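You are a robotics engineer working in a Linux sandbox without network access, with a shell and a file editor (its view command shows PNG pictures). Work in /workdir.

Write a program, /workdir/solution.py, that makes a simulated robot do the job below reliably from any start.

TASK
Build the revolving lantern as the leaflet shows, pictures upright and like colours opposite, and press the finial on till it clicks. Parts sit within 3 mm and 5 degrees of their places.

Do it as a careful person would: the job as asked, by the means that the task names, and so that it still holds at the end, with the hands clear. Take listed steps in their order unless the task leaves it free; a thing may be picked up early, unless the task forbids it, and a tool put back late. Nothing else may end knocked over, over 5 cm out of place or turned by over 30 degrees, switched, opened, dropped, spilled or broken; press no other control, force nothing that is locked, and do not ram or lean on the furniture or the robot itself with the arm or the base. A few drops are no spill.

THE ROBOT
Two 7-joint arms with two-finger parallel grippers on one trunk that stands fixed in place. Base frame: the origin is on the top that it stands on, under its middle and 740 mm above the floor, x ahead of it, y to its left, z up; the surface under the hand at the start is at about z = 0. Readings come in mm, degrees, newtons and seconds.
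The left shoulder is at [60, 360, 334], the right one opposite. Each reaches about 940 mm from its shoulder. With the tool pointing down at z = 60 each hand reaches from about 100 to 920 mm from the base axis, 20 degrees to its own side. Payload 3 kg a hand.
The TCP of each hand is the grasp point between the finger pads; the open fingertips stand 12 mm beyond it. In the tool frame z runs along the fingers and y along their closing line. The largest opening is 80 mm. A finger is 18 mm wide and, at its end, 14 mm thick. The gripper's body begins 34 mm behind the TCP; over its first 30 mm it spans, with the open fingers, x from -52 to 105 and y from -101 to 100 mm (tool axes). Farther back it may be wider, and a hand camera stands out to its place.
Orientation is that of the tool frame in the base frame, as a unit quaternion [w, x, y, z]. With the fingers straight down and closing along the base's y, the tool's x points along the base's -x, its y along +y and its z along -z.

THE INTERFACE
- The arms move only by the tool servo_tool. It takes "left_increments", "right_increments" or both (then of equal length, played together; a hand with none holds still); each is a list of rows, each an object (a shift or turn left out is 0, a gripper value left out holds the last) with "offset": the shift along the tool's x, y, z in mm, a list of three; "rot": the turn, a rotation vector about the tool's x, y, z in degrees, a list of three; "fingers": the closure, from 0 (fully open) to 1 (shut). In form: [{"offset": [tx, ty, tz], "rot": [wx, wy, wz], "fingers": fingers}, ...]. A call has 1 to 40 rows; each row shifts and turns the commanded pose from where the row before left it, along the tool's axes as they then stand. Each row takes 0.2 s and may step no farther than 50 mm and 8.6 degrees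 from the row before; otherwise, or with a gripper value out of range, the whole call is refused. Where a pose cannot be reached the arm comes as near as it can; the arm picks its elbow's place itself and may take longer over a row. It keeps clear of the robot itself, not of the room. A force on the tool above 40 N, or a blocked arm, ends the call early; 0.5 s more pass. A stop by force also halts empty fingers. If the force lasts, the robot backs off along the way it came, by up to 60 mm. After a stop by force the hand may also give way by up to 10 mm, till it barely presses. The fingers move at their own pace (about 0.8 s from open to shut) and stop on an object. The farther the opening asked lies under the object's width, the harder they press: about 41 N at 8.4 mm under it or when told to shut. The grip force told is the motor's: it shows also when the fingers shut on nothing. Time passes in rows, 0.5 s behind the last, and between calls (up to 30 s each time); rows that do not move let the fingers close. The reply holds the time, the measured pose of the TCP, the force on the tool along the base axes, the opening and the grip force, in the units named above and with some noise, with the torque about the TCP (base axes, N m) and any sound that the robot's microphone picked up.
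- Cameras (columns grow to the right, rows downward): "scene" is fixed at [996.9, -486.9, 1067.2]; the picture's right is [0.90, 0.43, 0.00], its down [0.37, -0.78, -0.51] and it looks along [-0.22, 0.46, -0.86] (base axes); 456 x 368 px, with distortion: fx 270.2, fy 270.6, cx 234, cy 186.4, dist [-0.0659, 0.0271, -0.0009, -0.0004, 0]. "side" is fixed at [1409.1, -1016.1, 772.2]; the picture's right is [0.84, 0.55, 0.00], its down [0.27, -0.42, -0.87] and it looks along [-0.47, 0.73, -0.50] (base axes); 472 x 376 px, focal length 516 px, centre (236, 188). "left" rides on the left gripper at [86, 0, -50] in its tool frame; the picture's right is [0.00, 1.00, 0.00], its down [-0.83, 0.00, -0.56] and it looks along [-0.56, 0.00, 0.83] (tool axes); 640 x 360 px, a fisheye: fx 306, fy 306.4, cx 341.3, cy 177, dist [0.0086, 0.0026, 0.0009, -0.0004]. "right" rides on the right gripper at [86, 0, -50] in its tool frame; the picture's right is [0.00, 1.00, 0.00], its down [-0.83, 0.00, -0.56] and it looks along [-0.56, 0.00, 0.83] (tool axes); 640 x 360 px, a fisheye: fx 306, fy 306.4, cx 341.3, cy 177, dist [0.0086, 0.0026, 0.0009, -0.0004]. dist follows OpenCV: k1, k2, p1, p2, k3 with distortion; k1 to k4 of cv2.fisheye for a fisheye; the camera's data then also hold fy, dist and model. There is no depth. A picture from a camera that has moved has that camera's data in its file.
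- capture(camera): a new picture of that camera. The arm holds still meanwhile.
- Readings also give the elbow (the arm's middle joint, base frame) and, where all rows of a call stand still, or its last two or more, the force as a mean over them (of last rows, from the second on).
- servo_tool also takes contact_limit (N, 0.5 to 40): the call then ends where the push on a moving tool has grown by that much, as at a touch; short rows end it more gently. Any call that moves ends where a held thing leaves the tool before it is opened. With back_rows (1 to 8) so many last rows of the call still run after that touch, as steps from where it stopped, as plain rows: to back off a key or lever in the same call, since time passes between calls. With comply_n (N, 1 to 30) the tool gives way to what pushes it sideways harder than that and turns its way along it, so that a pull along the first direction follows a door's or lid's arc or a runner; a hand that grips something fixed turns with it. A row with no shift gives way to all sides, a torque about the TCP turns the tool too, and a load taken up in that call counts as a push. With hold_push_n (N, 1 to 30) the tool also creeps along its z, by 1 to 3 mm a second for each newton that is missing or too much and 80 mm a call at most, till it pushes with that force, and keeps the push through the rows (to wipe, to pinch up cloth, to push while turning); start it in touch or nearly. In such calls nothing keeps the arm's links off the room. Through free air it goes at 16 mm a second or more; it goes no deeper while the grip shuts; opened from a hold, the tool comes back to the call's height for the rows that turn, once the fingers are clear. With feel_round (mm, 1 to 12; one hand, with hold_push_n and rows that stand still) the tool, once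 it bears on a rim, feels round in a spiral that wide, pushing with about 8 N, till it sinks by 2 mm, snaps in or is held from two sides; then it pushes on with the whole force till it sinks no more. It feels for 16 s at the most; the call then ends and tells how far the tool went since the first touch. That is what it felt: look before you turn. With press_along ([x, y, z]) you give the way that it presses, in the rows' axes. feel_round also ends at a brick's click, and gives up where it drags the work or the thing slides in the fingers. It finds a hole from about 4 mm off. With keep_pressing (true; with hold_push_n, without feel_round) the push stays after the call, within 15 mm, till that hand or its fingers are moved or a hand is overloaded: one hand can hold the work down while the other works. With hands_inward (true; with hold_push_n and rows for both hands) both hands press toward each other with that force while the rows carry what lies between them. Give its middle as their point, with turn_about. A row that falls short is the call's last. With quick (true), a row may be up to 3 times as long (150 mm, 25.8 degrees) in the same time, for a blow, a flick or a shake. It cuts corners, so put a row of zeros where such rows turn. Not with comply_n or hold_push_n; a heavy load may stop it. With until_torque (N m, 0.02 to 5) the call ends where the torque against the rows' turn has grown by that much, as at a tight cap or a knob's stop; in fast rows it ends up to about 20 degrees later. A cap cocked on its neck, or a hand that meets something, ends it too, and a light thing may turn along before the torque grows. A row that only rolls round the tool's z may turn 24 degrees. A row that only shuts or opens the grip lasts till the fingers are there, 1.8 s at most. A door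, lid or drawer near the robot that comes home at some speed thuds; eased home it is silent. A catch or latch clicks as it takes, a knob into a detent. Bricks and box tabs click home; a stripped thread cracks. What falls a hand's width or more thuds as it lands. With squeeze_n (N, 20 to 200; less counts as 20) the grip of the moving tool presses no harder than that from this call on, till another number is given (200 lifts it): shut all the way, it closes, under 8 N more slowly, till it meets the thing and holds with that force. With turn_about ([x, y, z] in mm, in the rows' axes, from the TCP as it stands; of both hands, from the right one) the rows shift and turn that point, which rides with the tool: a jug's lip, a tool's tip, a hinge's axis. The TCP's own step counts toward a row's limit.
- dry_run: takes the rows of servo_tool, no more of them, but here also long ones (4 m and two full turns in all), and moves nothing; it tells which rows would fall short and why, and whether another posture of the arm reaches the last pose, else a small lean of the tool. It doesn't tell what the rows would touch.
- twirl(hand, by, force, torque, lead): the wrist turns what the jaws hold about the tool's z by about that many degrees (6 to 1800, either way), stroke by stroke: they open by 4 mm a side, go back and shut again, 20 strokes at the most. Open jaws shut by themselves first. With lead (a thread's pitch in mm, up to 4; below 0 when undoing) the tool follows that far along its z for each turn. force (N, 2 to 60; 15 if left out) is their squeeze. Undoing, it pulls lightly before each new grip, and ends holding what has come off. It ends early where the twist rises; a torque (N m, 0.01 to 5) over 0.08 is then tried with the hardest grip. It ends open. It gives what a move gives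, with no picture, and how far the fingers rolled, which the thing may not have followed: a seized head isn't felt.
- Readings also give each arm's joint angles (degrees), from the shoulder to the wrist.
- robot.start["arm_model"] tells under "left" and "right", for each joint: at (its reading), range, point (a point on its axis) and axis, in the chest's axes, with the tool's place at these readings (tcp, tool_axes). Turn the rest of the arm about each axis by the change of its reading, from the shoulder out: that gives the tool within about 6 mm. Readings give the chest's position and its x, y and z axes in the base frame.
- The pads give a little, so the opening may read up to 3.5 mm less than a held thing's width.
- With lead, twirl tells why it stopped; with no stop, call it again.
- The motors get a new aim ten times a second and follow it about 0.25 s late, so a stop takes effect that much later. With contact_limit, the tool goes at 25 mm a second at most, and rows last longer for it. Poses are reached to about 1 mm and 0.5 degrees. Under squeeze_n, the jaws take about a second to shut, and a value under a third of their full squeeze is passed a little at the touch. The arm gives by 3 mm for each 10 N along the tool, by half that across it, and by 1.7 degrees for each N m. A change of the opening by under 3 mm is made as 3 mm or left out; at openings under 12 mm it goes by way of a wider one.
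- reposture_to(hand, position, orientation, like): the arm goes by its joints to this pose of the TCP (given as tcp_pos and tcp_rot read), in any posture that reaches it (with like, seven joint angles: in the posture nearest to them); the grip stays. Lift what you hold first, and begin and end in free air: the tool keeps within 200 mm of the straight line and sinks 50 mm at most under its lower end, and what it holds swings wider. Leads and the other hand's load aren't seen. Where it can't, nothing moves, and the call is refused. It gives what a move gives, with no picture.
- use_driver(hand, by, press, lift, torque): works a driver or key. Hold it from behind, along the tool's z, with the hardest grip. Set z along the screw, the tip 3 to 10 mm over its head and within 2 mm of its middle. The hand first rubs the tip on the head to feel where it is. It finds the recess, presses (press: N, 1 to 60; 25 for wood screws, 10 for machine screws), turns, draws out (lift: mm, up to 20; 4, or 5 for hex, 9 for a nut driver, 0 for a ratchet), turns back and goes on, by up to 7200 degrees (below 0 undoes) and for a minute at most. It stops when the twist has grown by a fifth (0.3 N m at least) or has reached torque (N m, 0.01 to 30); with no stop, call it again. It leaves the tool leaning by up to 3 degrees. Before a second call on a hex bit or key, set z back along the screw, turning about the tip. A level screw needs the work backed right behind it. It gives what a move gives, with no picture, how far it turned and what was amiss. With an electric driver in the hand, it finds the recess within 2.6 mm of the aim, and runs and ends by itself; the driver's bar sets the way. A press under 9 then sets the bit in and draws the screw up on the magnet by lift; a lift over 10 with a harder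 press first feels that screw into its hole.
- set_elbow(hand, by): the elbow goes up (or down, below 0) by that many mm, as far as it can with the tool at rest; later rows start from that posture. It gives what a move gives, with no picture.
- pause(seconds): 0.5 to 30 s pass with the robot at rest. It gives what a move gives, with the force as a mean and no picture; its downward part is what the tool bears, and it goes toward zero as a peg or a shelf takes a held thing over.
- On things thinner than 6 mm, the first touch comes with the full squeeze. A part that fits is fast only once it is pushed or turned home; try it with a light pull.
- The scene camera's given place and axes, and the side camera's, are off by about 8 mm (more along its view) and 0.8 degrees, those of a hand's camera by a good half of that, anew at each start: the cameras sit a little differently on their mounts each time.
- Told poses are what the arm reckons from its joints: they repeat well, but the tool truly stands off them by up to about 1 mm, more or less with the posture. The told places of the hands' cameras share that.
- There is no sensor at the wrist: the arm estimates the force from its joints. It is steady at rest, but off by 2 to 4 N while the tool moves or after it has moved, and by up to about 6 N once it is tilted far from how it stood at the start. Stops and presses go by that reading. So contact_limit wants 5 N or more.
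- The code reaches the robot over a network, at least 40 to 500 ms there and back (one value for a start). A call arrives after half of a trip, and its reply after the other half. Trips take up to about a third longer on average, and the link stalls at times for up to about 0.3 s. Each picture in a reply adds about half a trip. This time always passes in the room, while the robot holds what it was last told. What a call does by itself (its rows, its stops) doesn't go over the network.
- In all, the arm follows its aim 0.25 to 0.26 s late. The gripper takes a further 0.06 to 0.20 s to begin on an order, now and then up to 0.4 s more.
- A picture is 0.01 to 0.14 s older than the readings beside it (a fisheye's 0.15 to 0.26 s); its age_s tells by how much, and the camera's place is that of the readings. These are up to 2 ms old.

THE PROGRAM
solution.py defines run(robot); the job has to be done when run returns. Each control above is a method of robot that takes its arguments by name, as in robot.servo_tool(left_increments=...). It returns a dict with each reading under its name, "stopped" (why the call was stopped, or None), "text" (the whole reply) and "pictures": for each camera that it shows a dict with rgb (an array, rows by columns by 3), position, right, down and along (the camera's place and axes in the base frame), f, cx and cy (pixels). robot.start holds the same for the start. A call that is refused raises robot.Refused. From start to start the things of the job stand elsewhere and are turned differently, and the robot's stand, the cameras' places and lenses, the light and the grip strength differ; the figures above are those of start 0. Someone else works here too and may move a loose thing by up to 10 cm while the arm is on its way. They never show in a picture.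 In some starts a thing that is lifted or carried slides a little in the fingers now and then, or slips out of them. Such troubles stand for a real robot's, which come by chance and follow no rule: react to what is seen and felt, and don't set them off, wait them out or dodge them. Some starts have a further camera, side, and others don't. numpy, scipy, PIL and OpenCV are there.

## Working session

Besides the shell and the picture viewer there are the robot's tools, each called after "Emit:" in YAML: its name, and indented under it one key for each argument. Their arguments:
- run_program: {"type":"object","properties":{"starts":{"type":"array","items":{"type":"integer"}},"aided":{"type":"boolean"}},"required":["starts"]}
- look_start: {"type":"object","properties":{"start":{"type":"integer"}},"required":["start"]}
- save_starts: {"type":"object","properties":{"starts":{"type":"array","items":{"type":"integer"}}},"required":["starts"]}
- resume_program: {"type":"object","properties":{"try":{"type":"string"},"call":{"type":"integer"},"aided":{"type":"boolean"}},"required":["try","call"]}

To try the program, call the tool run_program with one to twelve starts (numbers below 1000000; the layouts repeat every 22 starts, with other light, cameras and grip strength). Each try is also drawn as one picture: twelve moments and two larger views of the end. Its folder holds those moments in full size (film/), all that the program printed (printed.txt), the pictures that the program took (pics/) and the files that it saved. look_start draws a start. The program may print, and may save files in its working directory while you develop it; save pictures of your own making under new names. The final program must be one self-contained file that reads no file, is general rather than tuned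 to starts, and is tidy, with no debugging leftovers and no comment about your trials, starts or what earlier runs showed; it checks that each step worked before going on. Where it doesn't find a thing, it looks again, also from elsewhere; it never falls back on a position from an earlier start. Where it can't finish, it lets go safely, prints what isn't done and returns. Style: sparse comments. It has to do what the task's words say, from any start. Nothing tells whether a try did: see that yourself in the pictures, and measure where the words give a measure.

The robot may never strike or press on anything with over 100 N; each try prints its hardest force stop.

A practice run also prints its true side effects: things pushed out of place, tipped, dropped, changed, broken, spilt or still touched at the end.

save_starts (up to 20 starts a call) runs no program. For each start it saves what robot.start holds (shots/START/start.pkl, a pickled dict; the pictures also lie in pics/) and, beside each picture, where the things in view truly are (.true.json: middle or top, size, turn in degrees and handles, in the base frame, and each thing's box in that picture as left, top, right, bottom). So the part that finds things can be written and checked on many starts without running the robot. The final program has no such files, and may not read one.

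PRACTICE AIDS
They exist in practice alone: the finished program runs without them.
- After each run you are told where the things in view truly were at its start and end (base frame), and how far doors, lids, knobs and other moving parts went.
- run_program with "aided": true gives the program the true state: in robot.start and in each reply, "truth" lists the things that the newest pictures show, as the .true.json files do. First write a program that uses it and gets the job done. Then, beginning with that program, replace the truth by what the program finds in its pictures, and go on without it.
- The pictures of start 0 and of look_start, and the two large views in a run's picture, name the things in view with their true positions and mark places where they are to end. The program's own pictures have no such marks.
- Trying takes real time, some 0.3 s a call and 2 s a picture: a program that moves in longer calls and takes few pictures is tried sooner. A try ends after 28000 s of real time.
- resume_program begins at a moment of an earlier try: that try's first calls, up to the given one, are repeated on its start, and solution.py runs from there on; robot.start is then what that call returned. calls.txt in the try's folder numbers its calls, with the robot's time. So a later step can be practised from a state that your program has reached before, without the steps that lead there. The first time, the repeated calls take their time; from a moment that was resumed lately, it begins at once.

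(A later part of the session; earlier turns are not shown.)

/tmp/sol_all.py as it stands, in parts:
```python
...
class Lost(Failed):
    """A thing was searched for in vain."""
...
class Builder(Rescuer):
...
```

View /workdir/view/m138.png

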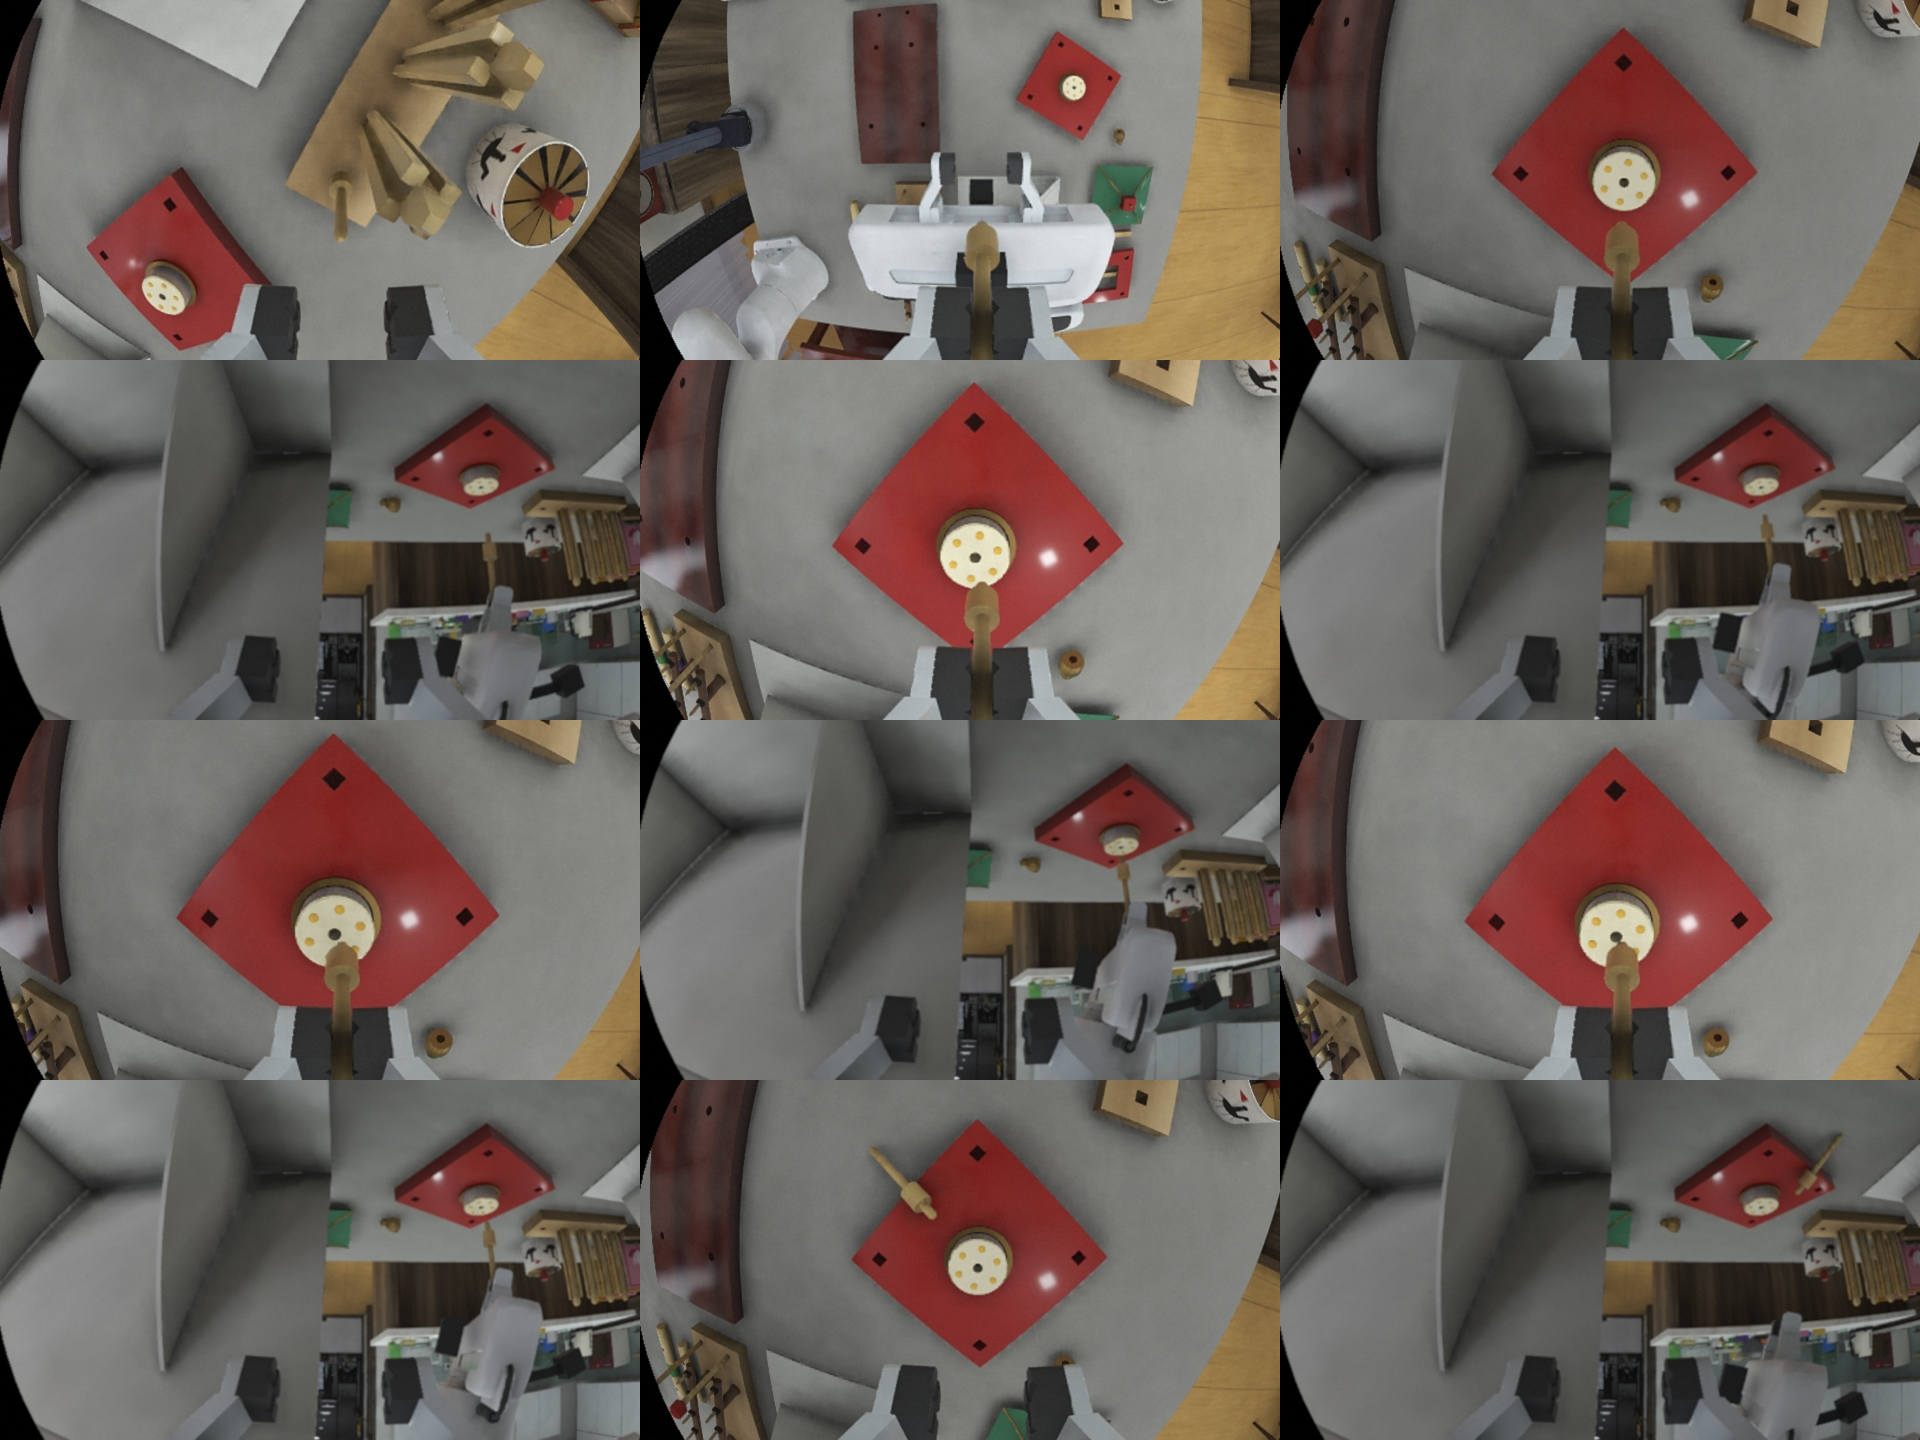

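View /workdir/view/m138b.png

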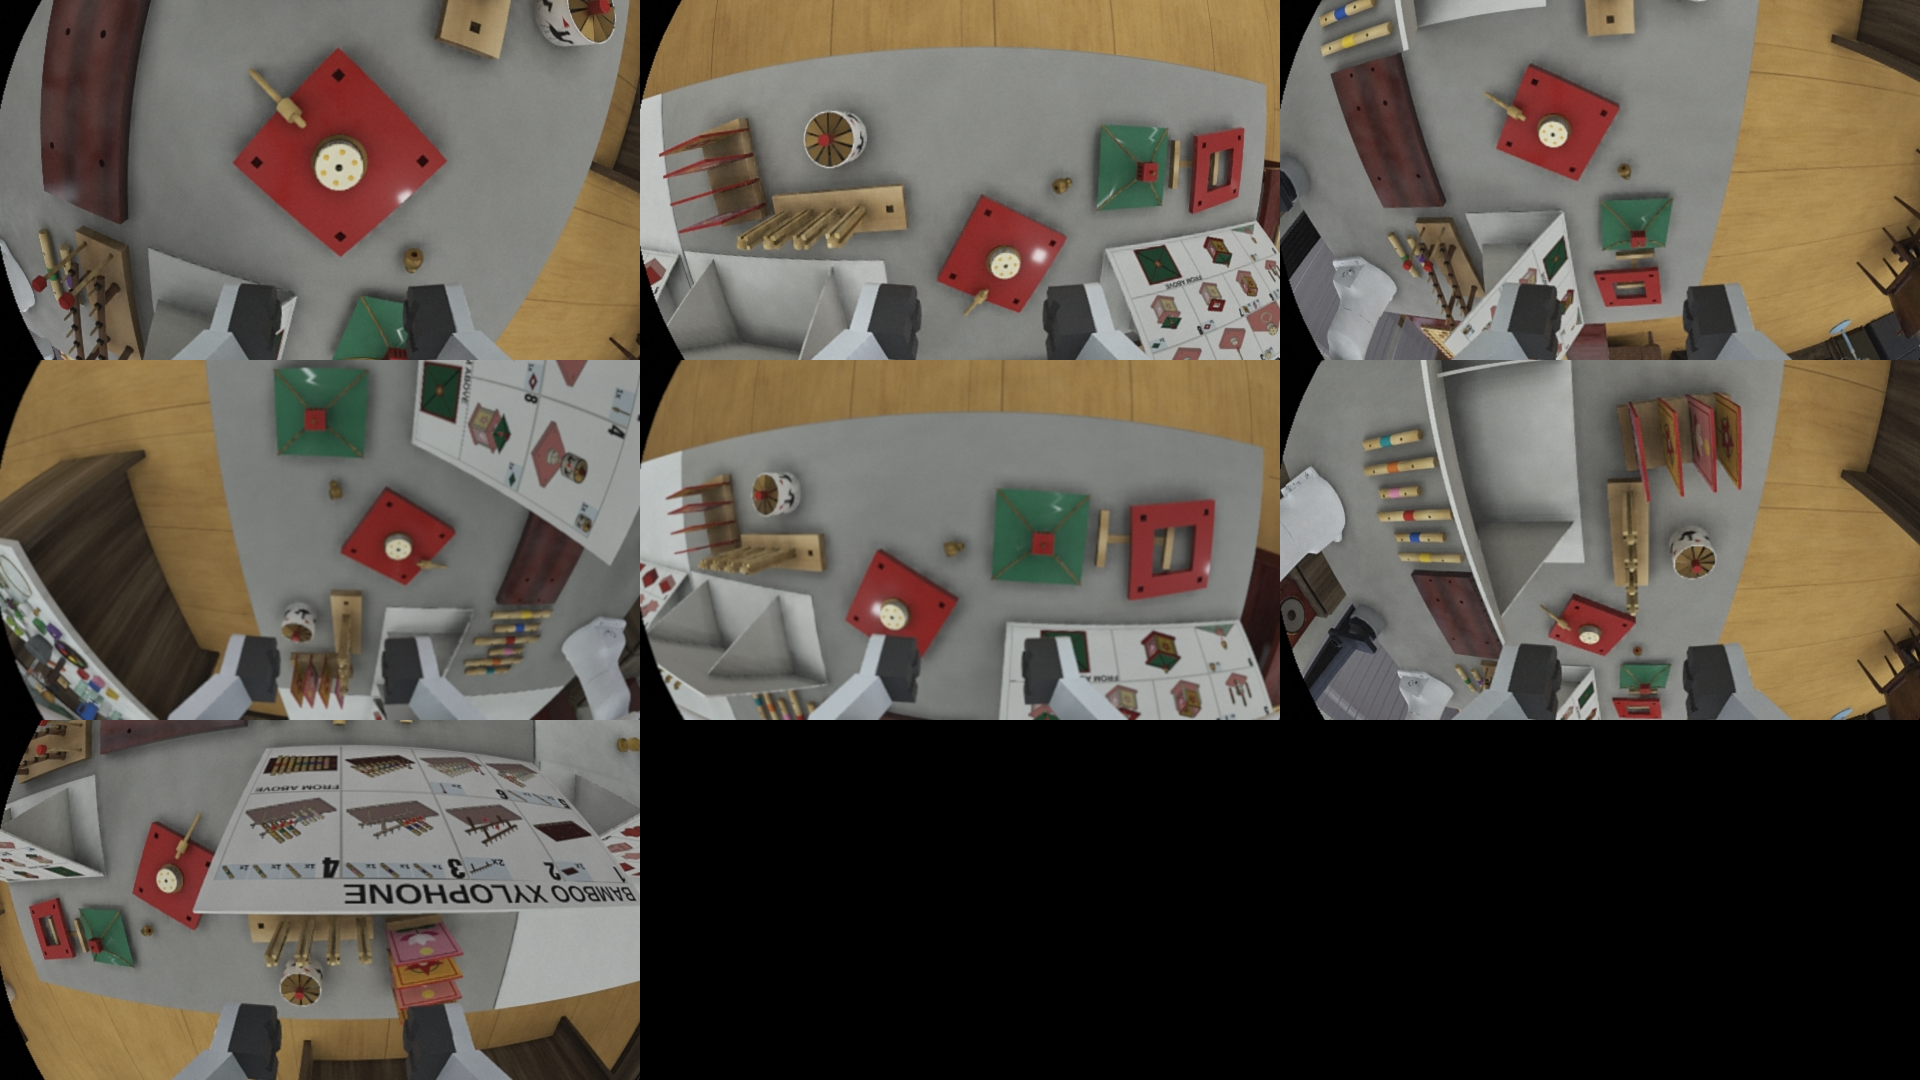

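```bash
cd /workdir; cat > dev/x18.py <<'E'
_add = Builder.add
def add(self, kind):
    if kind in STOP: raise Lost('the test is over')
    return _add(self, kind)
Builder.add = add
STOP = ('drum',)
E
python dev/build.py dev/hooks.py dev/x3.py dev/x18.py; cat src/f_fit.py src/e_find.py
```

```text
# ---------------------------------------------------------------- fitting outlines

GLOSSY = ('lacquer', 'maroon', 'slit')


def edges(solid, eye, step):
    """Points and directions along the lines that can form a solid's outline from the eye."""
    half, e, lines = solid.half, apply(inv(solid.pose), eye), []

    def line(middle, axis):
        n = int(np.sqrt(24 * half[axis] / step))
        t = (np.arange(n)[:, None] + .5) / max(n, 1) * 2 - 1
        lines.append((middle + t * half * np.eye(3)[axis], np.tile(np.eye(3)[axis], (n, 1))))

    def ring(middle, u, v, r):
        n = int(np.clip(12 * np.sqrt(r / step), 12, 90))
        c, s = circle(1, n).T[:, :, None]
        lines.append((middle + r * (c * u + s * v), c * v - s * u))

    if solid.paint == 'line':
        line(np.zeros(3), half.argmax())
    elif solid.form == 'box':
        for axis, a, b in itertools.product(range(3), (-1, 1), (-1, 1)):
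            corner = np.insert([a, b], axis, 0) * half
            if (corner * (e - corner) > 0).sum() in (1, 1 + (solid.paint in GLOSSY)):
                line(corner, axis)
    elif solid.form == 'rod':
        for z in (-half[2], half[2]):
            ring(z * UP, *np.eye(3)[:2], half[0])
        spread = np.arccos(min(1, half[0] / np.hypot(*e[:2])))
        for a in np.arctan2(e[1], e[0]) + np.array([-spread, spread]):
            line(half * [np.cos(a), np.sin(a), 0], 2)
    else:
        u, k = unit(np.cross(e, [.3, .5, .8])), half[0]**2 / (e @ e)
        ring(k * e, u, np.cross(unit(e), u), half[0] * np.sqrt(1 - k))
    points, directions = (np.vstack(x) for x in zip(*lines or [(np.zeros((0, 3)),) * 2]))
    return apply(solid.pose, points), directions @ solid.pose[:3, :3].T


def paints_hit(solids, eye, rays):
    """Distances to the solids, and the paint that each ray meets; glossy ones do not show at a grazing angle."""
    hits = cast(solids, eye, rays)
    first = np.where(np.isfinite(hits.min(0)), hits.argmin(0), -1)
    seen = np.array([s.paint or '' for s in solids] + [''])[first]
    for i in set(first[np.isin(seen, GLOSSY)]):
        s, at = solids[i], np.flatnonzero(first == i)
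        face = (np.abs(apply(inv(s.pose), eye + rays[at] * hits[i, at, None])) - s.half).argmax(1)
        seen[at[(np.abs(dot(rays[at], s.pose[:3, :3].T[face])) < .36) & (s.form == 'box')]] = ''
    return hits, seen


def visible_outline(view, own, others):
    """Where a part's paints should end in a view: points, pixels, outward normals and paints."""
    step = max(1., np.linalg.norm(own[0].pose[:3, 3] - view.eye) / 100)
    unclear = (None, 'vague') if step < 1.3 else (None, 'vague', 'slit')
    pieces = [edges(s, view.eye, step) + (s.paint,) for s in own if s.paint not in unclear]
    points, directions = (np.vstack([p[i] for p in pieces]) for i in (0, 1))
    paints = np.concatenate([[p[2]] * len(p[0]) for p in pieces])
    pixels = view.project(points)
    normals = unit(view.project(points + .1 * directions) - pixels) @ [[0, 1], [-1, 0]]
    keep = view.shows(pixels, 6)
    points, pixels, normals, paints = points[keep], pixels[keep], normals[keep], paints[keep]
    distance, sides = np.linalg.norm(points - view.eye, axis=1), []
    for side in (-1, 1):
        rays = view.rays(pixels + side * 1.2 * normals)
        hits, seen = paints_hit(own + view.fingers + others, view.eye, rays)
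        sides.append((seen, hits.min(0) - distance, hits[len(own):].min(0) - distance))
    seen, depths, other_depths = np.array([s[0] for s in sides]), *np.array([s[1:] for s in sides]).swapaxes(0, 1)
    in_a, in_b = seen == paints
    inner, outer = np.where(in_a, depths, depths[::-1])
    keep = (in_a != in_b) & (np.abs(inner) < 12) & (outer > -6) & (seen != 'vague').all(0)
    keep |= (paints == 'line') & (np.abs(depths) < 3).all(0) & (np.abs(np.minimum(depths, 9).sum(0)) < 1)
    keep &= other_depths.min(0) > -4
    return points[keep], pixels[keep], (normals * np.where(in_a, 1, -1)[:, None])[keep], paints[keep]


def trace(view, pixels, normals, paints, reach):
    """How far outward from the pixels each paint ends, or a dark line runs, in the picture, and how surely."""
    steps = np.arange(-reach - 2, reach + 2.1, .5)
    lines = pixels[:, None] + steps[:, None] * normals[:, None]
    sideways = normals[:, None] @ [[0, 1], [-1, 0]]
    colours = np.mean([view.read(view.image, lines + k * sideways) for k in (-1, 0, 1)], 0)
    steep = np.linalg.norm(colours[:, 2:] - colours[:, :-2], axis=2)[:, 2:-2]
    green = colours[paints == 'line', :, 1]
    steep[paints == 'line'] = np.maximum(np.minimum(green[:, :-6], green[:, 6:]) - green[:, 3:-3], 0)
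    before, peak, after = steep[:, :-2], steep[:, 1:-1], steep[:, 2:]
    gate = np.ones_like(peak)
    for paint in set(paints) - {'line'}:
        like = likeness(paint, colours[paints == paint])
        gate[paints == paint] = like[:, :-8] * (1 - {'paper': 0, 'timber': .55}.get(paint, .9) * like[:, 8:])
    sure = gate * ramp(peak, .01, .08) * ((peak >= before) & (peak > after))
    best = (sure * np.sqrt(peak) * np.exp(-.7 * (steps[4:-4] / reach)**2)).argmax(1)
    at = np.arange(len(pixels)), best
    between = (before[at] - after[at]) / np.minimum(before[at] - 2 * peak[at] + after[at], -1e-6) / 4
    return steps[4:-4][best] + np.clip(between, -.25, .25), sure[at]


def leverage(T, points, gradients):
    """Change of the residuals with a small twist of the frame T."""
    g = gradients @ T[:3, :3]
    return np.hstack([g, np.radians(np.cross(apply(inv(T), points), g))])


def outline_terms(view, own, others, reach):
    points, pixels, normals, paints = visible_outline(view, own, others)
    if not len(points):
        return points, points, *np.zeros((3, 0))
    gradients = np.stack([dot(view.project(points + .1 * e) - pixels, normals) * 10 for e in np.eye(3)], 1)
    # From close by, the shapes are less exact than the pixels.
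    grain = np.maximum(1, .4 * np.linalg.norm(gradients, axis=1))
    offsets, sure = trace(view, pixels, normals, paints, round(reach * np.median(grain)))
    return points, gradients / grain[:, None], offsets / grain, sure, paints != 'line'


def robust_solve(J, offsets, sure, prior, stiffness, reach):
    """The step that explains the offsets best; outliers count less and less."""
    x = np.zeros(J.shape[1])
    for scale in np.geomspace(reach, max(.5, reach / 5), 8):
        w = sure / (1 + ((offsets - J @ x) / scale)**2)**2
        x = np.linalg.solve(J.T * w @ J + np.diag(stiffness), J.T * w @ offsets - stiffness * prior)
    return x


def fit(views, shape, T, spread, others, pivot=None, reaches=(8, 4, 2)):
    """The pose of a part that matches its outline in the views, and the share of it that is found there.

    spread tells how far the part may be off T, as shifts and turns in the frame pivot."""
    pivot = T if pivot is None else pivot
    # Beside the pose, each view has a shift of its own, and a width by which the paints spill over their edges.
    stiffness = np.maximum(np.r_[spread, np.ravel([[v.slack] * 3 + [.4] for v in views])], 1e-3)**-2
    total = np.zeros(len(stiffness))
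    for reach in reaches:
        frame, own = pivot @ twist(total[:6]), total[6:].reshape(-1, 4)
        terms = [outline_terms(v, placed(moved(frame @ inv(pivot) @ T, shift), shape), others, reach)
                 for v, shift in zip(views, own[:, :3])]
        points, gradients, offsets, sure, spills = (np.concatenate(x) for x in zip(*terms))
        if len(points) < 6:
            return T, 0.
        counts = [len(t[0]) for t in terms]
        weights = np.minimum(1, 80 / np.repeat(counts, counts))
        J = np.c_[leverage(frame, points, gradients), block_diag(*[np.c_[t[1], t[4]] for t in terms])]
        offsets = offsets - spills * np.repeat(own[:, 3], counts)
        step = robust_solve(J, offsets, sure * weights, total, stiffness, reach)
        total += step
    share = weights @ (np.minimum(1, 2 * sure) * (np.abs(offsets - J @ step) < 1)) / max(weights.sum(), 20)
    return pivot @ twist(total[:6]) @ inv(pivot) @ T, float(share)


# ---------------------------------------------------------------- finding parts

def spots(paint, weight, z, points):
    return [(paint, z, x, y, weight / len(points)) for x, y in points]


def circle(r, n=12, x=0.):
    a = np.arange(n) * 2 * np.pi / n
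    return np.c_[x + r * np.cos(a), r * np.sin(a)]


def outline(hx, hy, n=5):
    t = np.linspace(-.85, .85, n)
    return np.vstack([grid(t * hx, (-hy, hy)), grid((-hx, hx), t * hy)])


# Turns to try, and the colours expected (weight over 0) or not (under 0) around a part on the table.
PROBES = {
    'base': (range(0, 90, 5), spots('red', .5, 18, outline(63, 63)) + spots('red', .5, 18, outline(30, 30, 3))
             + spots('red', -.7, 18, outline(82, 82))),
    'frame': (range(0, 90, 5), spots('red', .5, 24, outline(62, 62)) + spots('red', .5, 24, outline(43, 43))
              + spots('red', -.6, 24, outline(82, 82)) + spots('red', -.6, 24, outline(15, 15, 2))),
    'roof': (range(0, 90, 5), spots('green', .7, 12, outline(57, 57)) + spots('red', .3, 54, circle(7, 6))
             + spots('green', -.7, 12, outline(71, 71))),
    'light': ([0], spots('cream', 1, 18, np.vstack([circle(9), circle(16)])) + spots('cream', -1, 18, circle(27))),
    'drum': ([0], spots('fan', .7, 54, circle(24, 17)) + spots('red', .5, 72, circle(3, 4))
             + spots('fan', -.5, 54, circle(41, 17))),
    'finial': (range(0, 360, 15), spots('wood', .5, 10, circle(7, 8)) + spots('wood', .5, 6, circle(3.5, 6, 13))
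               + spots('wood', -.8, 10, circle(28, 16, 4)) + spots('wood', -.4, 10, circle(15, 8)[2:7])
               + spots('red', -1, 10, circle(16, 8, 4)) + spots('green', -1, 10, circle(16, 8, 4))),
    'post stand': (range(0, 360, 3), spots('wood', .7, 18, outline(94, 24, 7))
                   + spots('wood', .3, 120, grid(POST_SLOTS, [0])) + spots('wood', -.7, 18, outline(110, 40, 7))),
    'panel stand': (range(0, 180, 4), spots('print', .4, 110, grid((-40, -20, 0, 20, 40), PANEL_SLOTS))
                    + spots('print', .6, 54, grid((-40, -20, 0, 20, 40), PANEL_SLOTS))
                    + spots('print', -.7, 110, outline(60, 68)) + spots('red', -.5, 18, outline(30, 36))),
    'leaflet': (np.arange(-21, 21.1, 1.5), [p for inset, weight in ((6, .5), (-6, -.5)) for p in
                spots('white', weight, 2, grid([96 - inset], np.linspace(-200, 200, 21)))
                + spots('white', weight, 2, grid(range(-10, 91, 10), (inset - 210, 210 - inset)))]),
}


TINTS = {'light': 'cream', 'spindle': 'wood', 'drum': 'fan', 'post': 'wood', 'panel': 'pink', 'frame': 'red',
         'roof': 'green', 'finial': 'wood'}


class Maps:
    """Several views laid over each other on level planes."""
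    CELL, MARGIN = 2, 130

    def __init__(self, views, solids, x_range=(440, 960), y_range=(-720, 1000)):
        self.views, self.solids, self.layers = views, solids, {}
        self.xs, self.ys = (np.arange(*r, self.CELL, dtype=np.float32) for r in (x_range, y_range))
        self.depths, self.proofs, self.plain = [], [], []
        for v in views:
            pixels = np.stack(np.meshgrid(*(np.arange(0, n + 4, 4.) for n in v.size)), -1)
            rays = v.rays(pixels)
            hits = cast(v.fingers + solids, v.eye, rays.reshape(-1, 3)).reshape(-1, *pixels.shape[:2])
            depth = hits.min(0)
            wooden, broad = np.array([(s.paint == 'wood', s.half[0] > 20) for s in v.fingers + solids]).T[:, hits.argmin(0)]
            self.depths.append(np.where(v.shows(pixels), np.minimum(depth, 650), 0).astype(np.float32))
            ahead = v.eye[0] - v.eye[2] * rays[..., 0] / np.minimum(rays[..., 2], -.01)
            proof = np.where(np.isfinite(depth), .35 + np.where(wooden, np.where(broad, .35, -.35), 0), (ahead > 480) & (ahead < 930))
            self.proofs.append(cv2.erode(proof.astype(np.float32), None))
            # Before a wooden stand, a wooden part shows by its edges alone.
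            relief = cv2.morphologyEx(v.image[..., 1], cv2.MORPH_GRADIENT, np.ones((7, 7))) / (v.image[..., 1] + .1)
            self.plain.append(v.read(np.float32(wooden & broad), np.indices(v.size).T / 4) * ramp(relief, .25, .1))

    def plane(self, z):
        """For each view, where it shows the cells at a height, and how much it counts there."""
        points = np.stack(np.meshgrid(self.xs, self.ys, [z]), -1)[:, :, 0]
        for v, depth in zip(self.views, self.depths):
            pixels, distance = v.project(points).astype(np.float32), np.linalg.norm(points - v.eye, axis=-1)
            weight = (v.read(depth, pixels / 4) > distance - 5) * np.minimum(300 / distance, 1)
            yield pixels, weight.astype(np.float32)

    def layer(self, paint, z):
        if (paint, z) not in self.layers:
            total = weights = 0
            for v, (pixels, weight) in zip(self.views, self.plane(z)):
                like = v.read(likeness(paint, v.image).astype(np.float32), pixels)
                total, weights = total + like * weight, weights + weight
            self.layers[paint, z] = np.pad(cv2.GaussianBlur(total / (weights + .1), (0, 0), .8), self.MARGIN)
        return self.layers[paint, z]

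    def clutter(self):
        """Low blocks wherever something coloured shows beside the known things."""
        layer = self.layer('colour', 10)[self.MARGIN:-self.MARGIN, self.MARGIN:-self.MARGIN]
        rows, columns = np.nonzero(cv2.erode(layer, np.ones((3, 3))) > .6)
        points = np.c_[self.xs[columns], self.ys[rows], np.full((len(rows), 2), [10, 0])]
        cells = np.unique(np.rint(points[clearances(self.solids, points) > 9, :2] / 16), axis=0) * 16
        return [box(10, 10, 0, 10, x, y) for x, y in cells]

    def find(self, kind, count=1, floor=0, apart=40):
        """The best places for a part that stands upright at a height, as (score, pose)."""
        yaws, probes = PROBES[kind]
        best = np.full((len(self.ys), len(self.xs)), -9, np.float32)
        turn = np.zeros_like(best)
        for yaw in yaws:
            score, R = np.zeros_like(best), pose(yaw=yaw)[:2, :2]
            for paint, z, x, y, weight in probes:
                i, j = np.rint(R @ [x, y] / self.CELL).astype(int) + self.MARGIN
                score = cv2.scaleAdd(self.layer(paint, floor + z)[j:j + len(self.ys), i:i + len(self.xs)], weight, score)
            turn[score > best] = yaw
            best = np.maximum(best, score)
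        found = []
        for _ in range(count):
            j, i = np.unravel_index(best.argmax(), best.shape)
            found.append((float(best[j, i]), pose(self.xs[i], self.ys[j], floor, turn[j, i])))
            best[np.hypot(self.xs - self.xs[i], self.ys[:, None] - self.ys[j]) < apart] = -9
        return found

    def find_panels(self, tint):
        """Poses of panels that would show as the largest patches of a tint."""
        corners = np.array([(-48, 0, 0), (48, 0, 0), (48, 109, 0), (-48, 109, 0)], float)
        for v in self.views:
            mask = cv2.morphologyEx(np.uint8(likeness(tint, v.image) > .5), cv2.MORPH_CLOSE, np.ones((7, 7)))
            for patch in sorted(cv2.findContours(mask, cv2.RETR_EXTERNAL, cv2.CHAIN_APPROX_NONE)[0], key=cv2.contourArea)[-2:]:
                rays = v.local_rays(patch[:, 0])
                hull = cv2.convexHull(np.float32(rays[:, :2] / rays[:, 2:]))
                quad = next(q for slack in np.geomspace(.005, 9, 60) if len(q := cv2.approxPolyDP(hull, slack, True)) < 5)
                for turn in range(2 * (len(quad) == 4 and cv2.contourArea(patch) > 600)):
                    _, turns, shifts, _ = cv2.solvePnPGeneric(corners, np.roll(quad, turn, 0), np.eye(3), None,
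                                                              flags=cv2.SOLVEPNP_IPPE)
                    for r, t in zip(turns, shifts):
                        yield v.pose @ twist(np.r_[t[:, 0], np.degrees(r[:, 0])]) @ pose(roll=-90)

    def unexplained(self, paint, heights):
        """How surely each cell (x, y, z) holds a paint; it proves most where the bare table should show."""
        likes = [np.float32(likeness(paint, v.image) * (1 - plain * (paint == 'wood'))) for v, plain in zip(self.views, self.plain)]
        space = []
        for z in heights:
            total = weights = 0
            for v, like, proof, (pixels, weight) in zip(self.views, likes, self.proofs, self.plane(z)):
                like = v.read(like, pixels)
                weight = weight * (1 - like * (1 - v.read(proof, pixels / 4)))
                total, weights = total + like * weight, weights + weight
            space.append((total / (weights + .6 + z / 200)).T**2)
        return np.pad(np.stack(space, -1), 1)

    def find_fallen(self, kind, tint, count=16):
        """The best poses for a part at any slant, as (score, pose): random ones are bred to fill its paint."""
        space, middle = self.unexplained(tint, range(0, 190, self.CELL)), middle_of(kind)
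        corner, random = np.array([self.xs[0], self.ys[0], 0]) - self.CELL, np.random.default_rng(0)
        cells = np.argwhere(space > .02)
        space[tuple(cells.T)] *= clearances(self.solids, np.c_[corner + self.CELL * cells, np.ones(len(cells))], 2) > 0
        points = middle + random.uniform(-85, 85, (200000, 3))
        tinted = [s for s in SHAPES[kind] if s.paint not in (None, 'red', 'maroon', 'gold')]
        gaps = clearances(tinted, np.c_[points, np.zeros(len(points))])
        inside = random.permutation(points[np.argsort(gaps)[:max(40, (gaps < 0).sum())]])
        probes = np.vstack([inside[:40], points[(gaps > 7) & (gaps < 10)][:40]]) - middle

        def scores(R, t):
            at = np.rint((probes @ R.as_matrix().transpose(0, 2, 1) + t[:, None] - corner) / self.CELL).astype(int)
            return space[tuple(np.clip(at, 0, np.array(space.shape) - 1).T)].T @ np.repeat([1, -.8], 40) / 40

        if not space.any():
            return []
        odds = space[tuple(cells.T)].astype(float)**2 + 1e-9
        t = corner + self.CELL * random.choice(cells, 200 * 300, p=odds / odds.sum()).astype(float)
        R = Rotation.from_quat(random.normal(size=(len(t), 4)))
        best = np.argsort(-np.concatenate([scores(R[k], t[k]) for k in np.split(np.arange(len(t)), 20)]))[:200]
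        R, t = R[best], t[best]
        for spread in np.geomspace(8, .7, 16):
            each, jitter = np.repeat(np.arange(len(t)), 30), random.normal(0, spread, (len(t) * 30, 6))
            jitter[::30] = 0
            R, t = Rotation.from_rotvec(1.3 * jitter[:, 3:], degrees=True) * R[each], t[each] + jitter[:, :3]
            values = scores(R, t).reshape(-1, 30)
            best = 30 * np.arange(len(values)) + values.argmax(1)
            R, t = R[best], t[best]
        found = []
        for k in np.argsort(-values.max(1)):
            T = twist(np.r_[t[k], R[k].as_rotvec(degrees=True)]) @ moved(np.eye(4), -middle)
            if all(np.abs(apply(T - other, [middle, 2 * middle])).max() > 7 for _, other in found):
                found.append((values[k].max(), T))
        return found[:count]
```

Emit:
run_program:
  starts: [138]

```text
start 138: the program ran to its end; ended at 338 s after 185 calls; force stops 1, the hardest at 43 N; side effects: none; picture: runs/077_start138/film.png
truly, at the start (base frame, mm): lantern base middle [654.0, 48.0, 11.0], turned 61.0 degrees; lantern light middle [859.0, -20.0, 9.0], turned -86.0 degrees; spindle middle [731.0, 197.0, 47.0], turned 90.0 degrees; paper drum middle [835.0, 261.0, 36.0], turned -163.0 degrees; grooved post middle [731.0, 237.0, 73.0], turned 90.0 degrees; grooved post middle [730.0, 277.0, 73.0], turned 90.0 degrees; grooved post middle [730.0, 317.0, 73.0], turned 90.0 degrees; grooved post middle [730.0, 357.0, 73.0], turned 90.0 degrees; yellow lantern panel middle [849.0, 464.0, 63.0], turned 99.0 degrees; pink lantern panel middle [816.0, 459.0, 63.0], turned 99.0 degrees; yellow lantern panel middle [778.0, 452.0, 63.0], turned 99.0 degrees; pink lantern panel middle [741.0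, 446.0, 63.0], turned 99.0 degrees; top frame middle [771.0, -359.0, 14.0], turned 98.0 degrees; lantern roof middle [778.0, -159.0, 31.0], turned 89.0 degrees; finial middle [862.0, 88.0, 9.0], turned -146.0 degrees; xylophone leaflet middle [559.0, 430.0, 133.0], turned -90.0 degrees
truly, at the end (base frame, mm): lantern base middle [651.0, 53.0, 11.0], turned 61.0 degrees; lantern light middle [650.0, 54.0, 27.0], turned 178.0 degrees; spindle middle [731.0, 197.0, 47.0], turned 90.0 degrees; paper drum middle [835.0, 261.0, 36.0], turned -163.0 degrees; grooved post middle [731.0, 237.0, 73.0], turned 90.0 degrees; grooved post middle [730.0, 277.0, 73.0], turned 90.0 degrees; grooved post middle [730.0, 317.0, 73.0], turned 90.0 degrees; grooved post middle [730.0, 357.0, 73.0], turned 90.0 degrees; yellow lantern panel middle [849.0, 464.0, 63.0], turned 99.0 degrees; pink lantern panel middle [816.0, 459.0, 63.0], turned 99.0 degrees; yellow lantern panel middle [778.0, 452.0, 63.0], turned 99.0 degrees; pink lantern panel middle [741.0, 446.0, 63.0], turned 99.0 degrees; top frame middle [771.0, -359.0, 14.0], turned 98.0 degrees; lantern roof middle [778.0, -159.0, 31.0], turned 89.0 degrees; finial middle [822.0, 126.0, 9.0], turned 137.0 degrees; xylophone leaflet middle [559.0, 430.0, 133.0], turned -90.0 degrees
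Not finished, since the light is nowhere to be seen. Not built in: light, spindle, drum, post, panel, frame, roof, finial.
```

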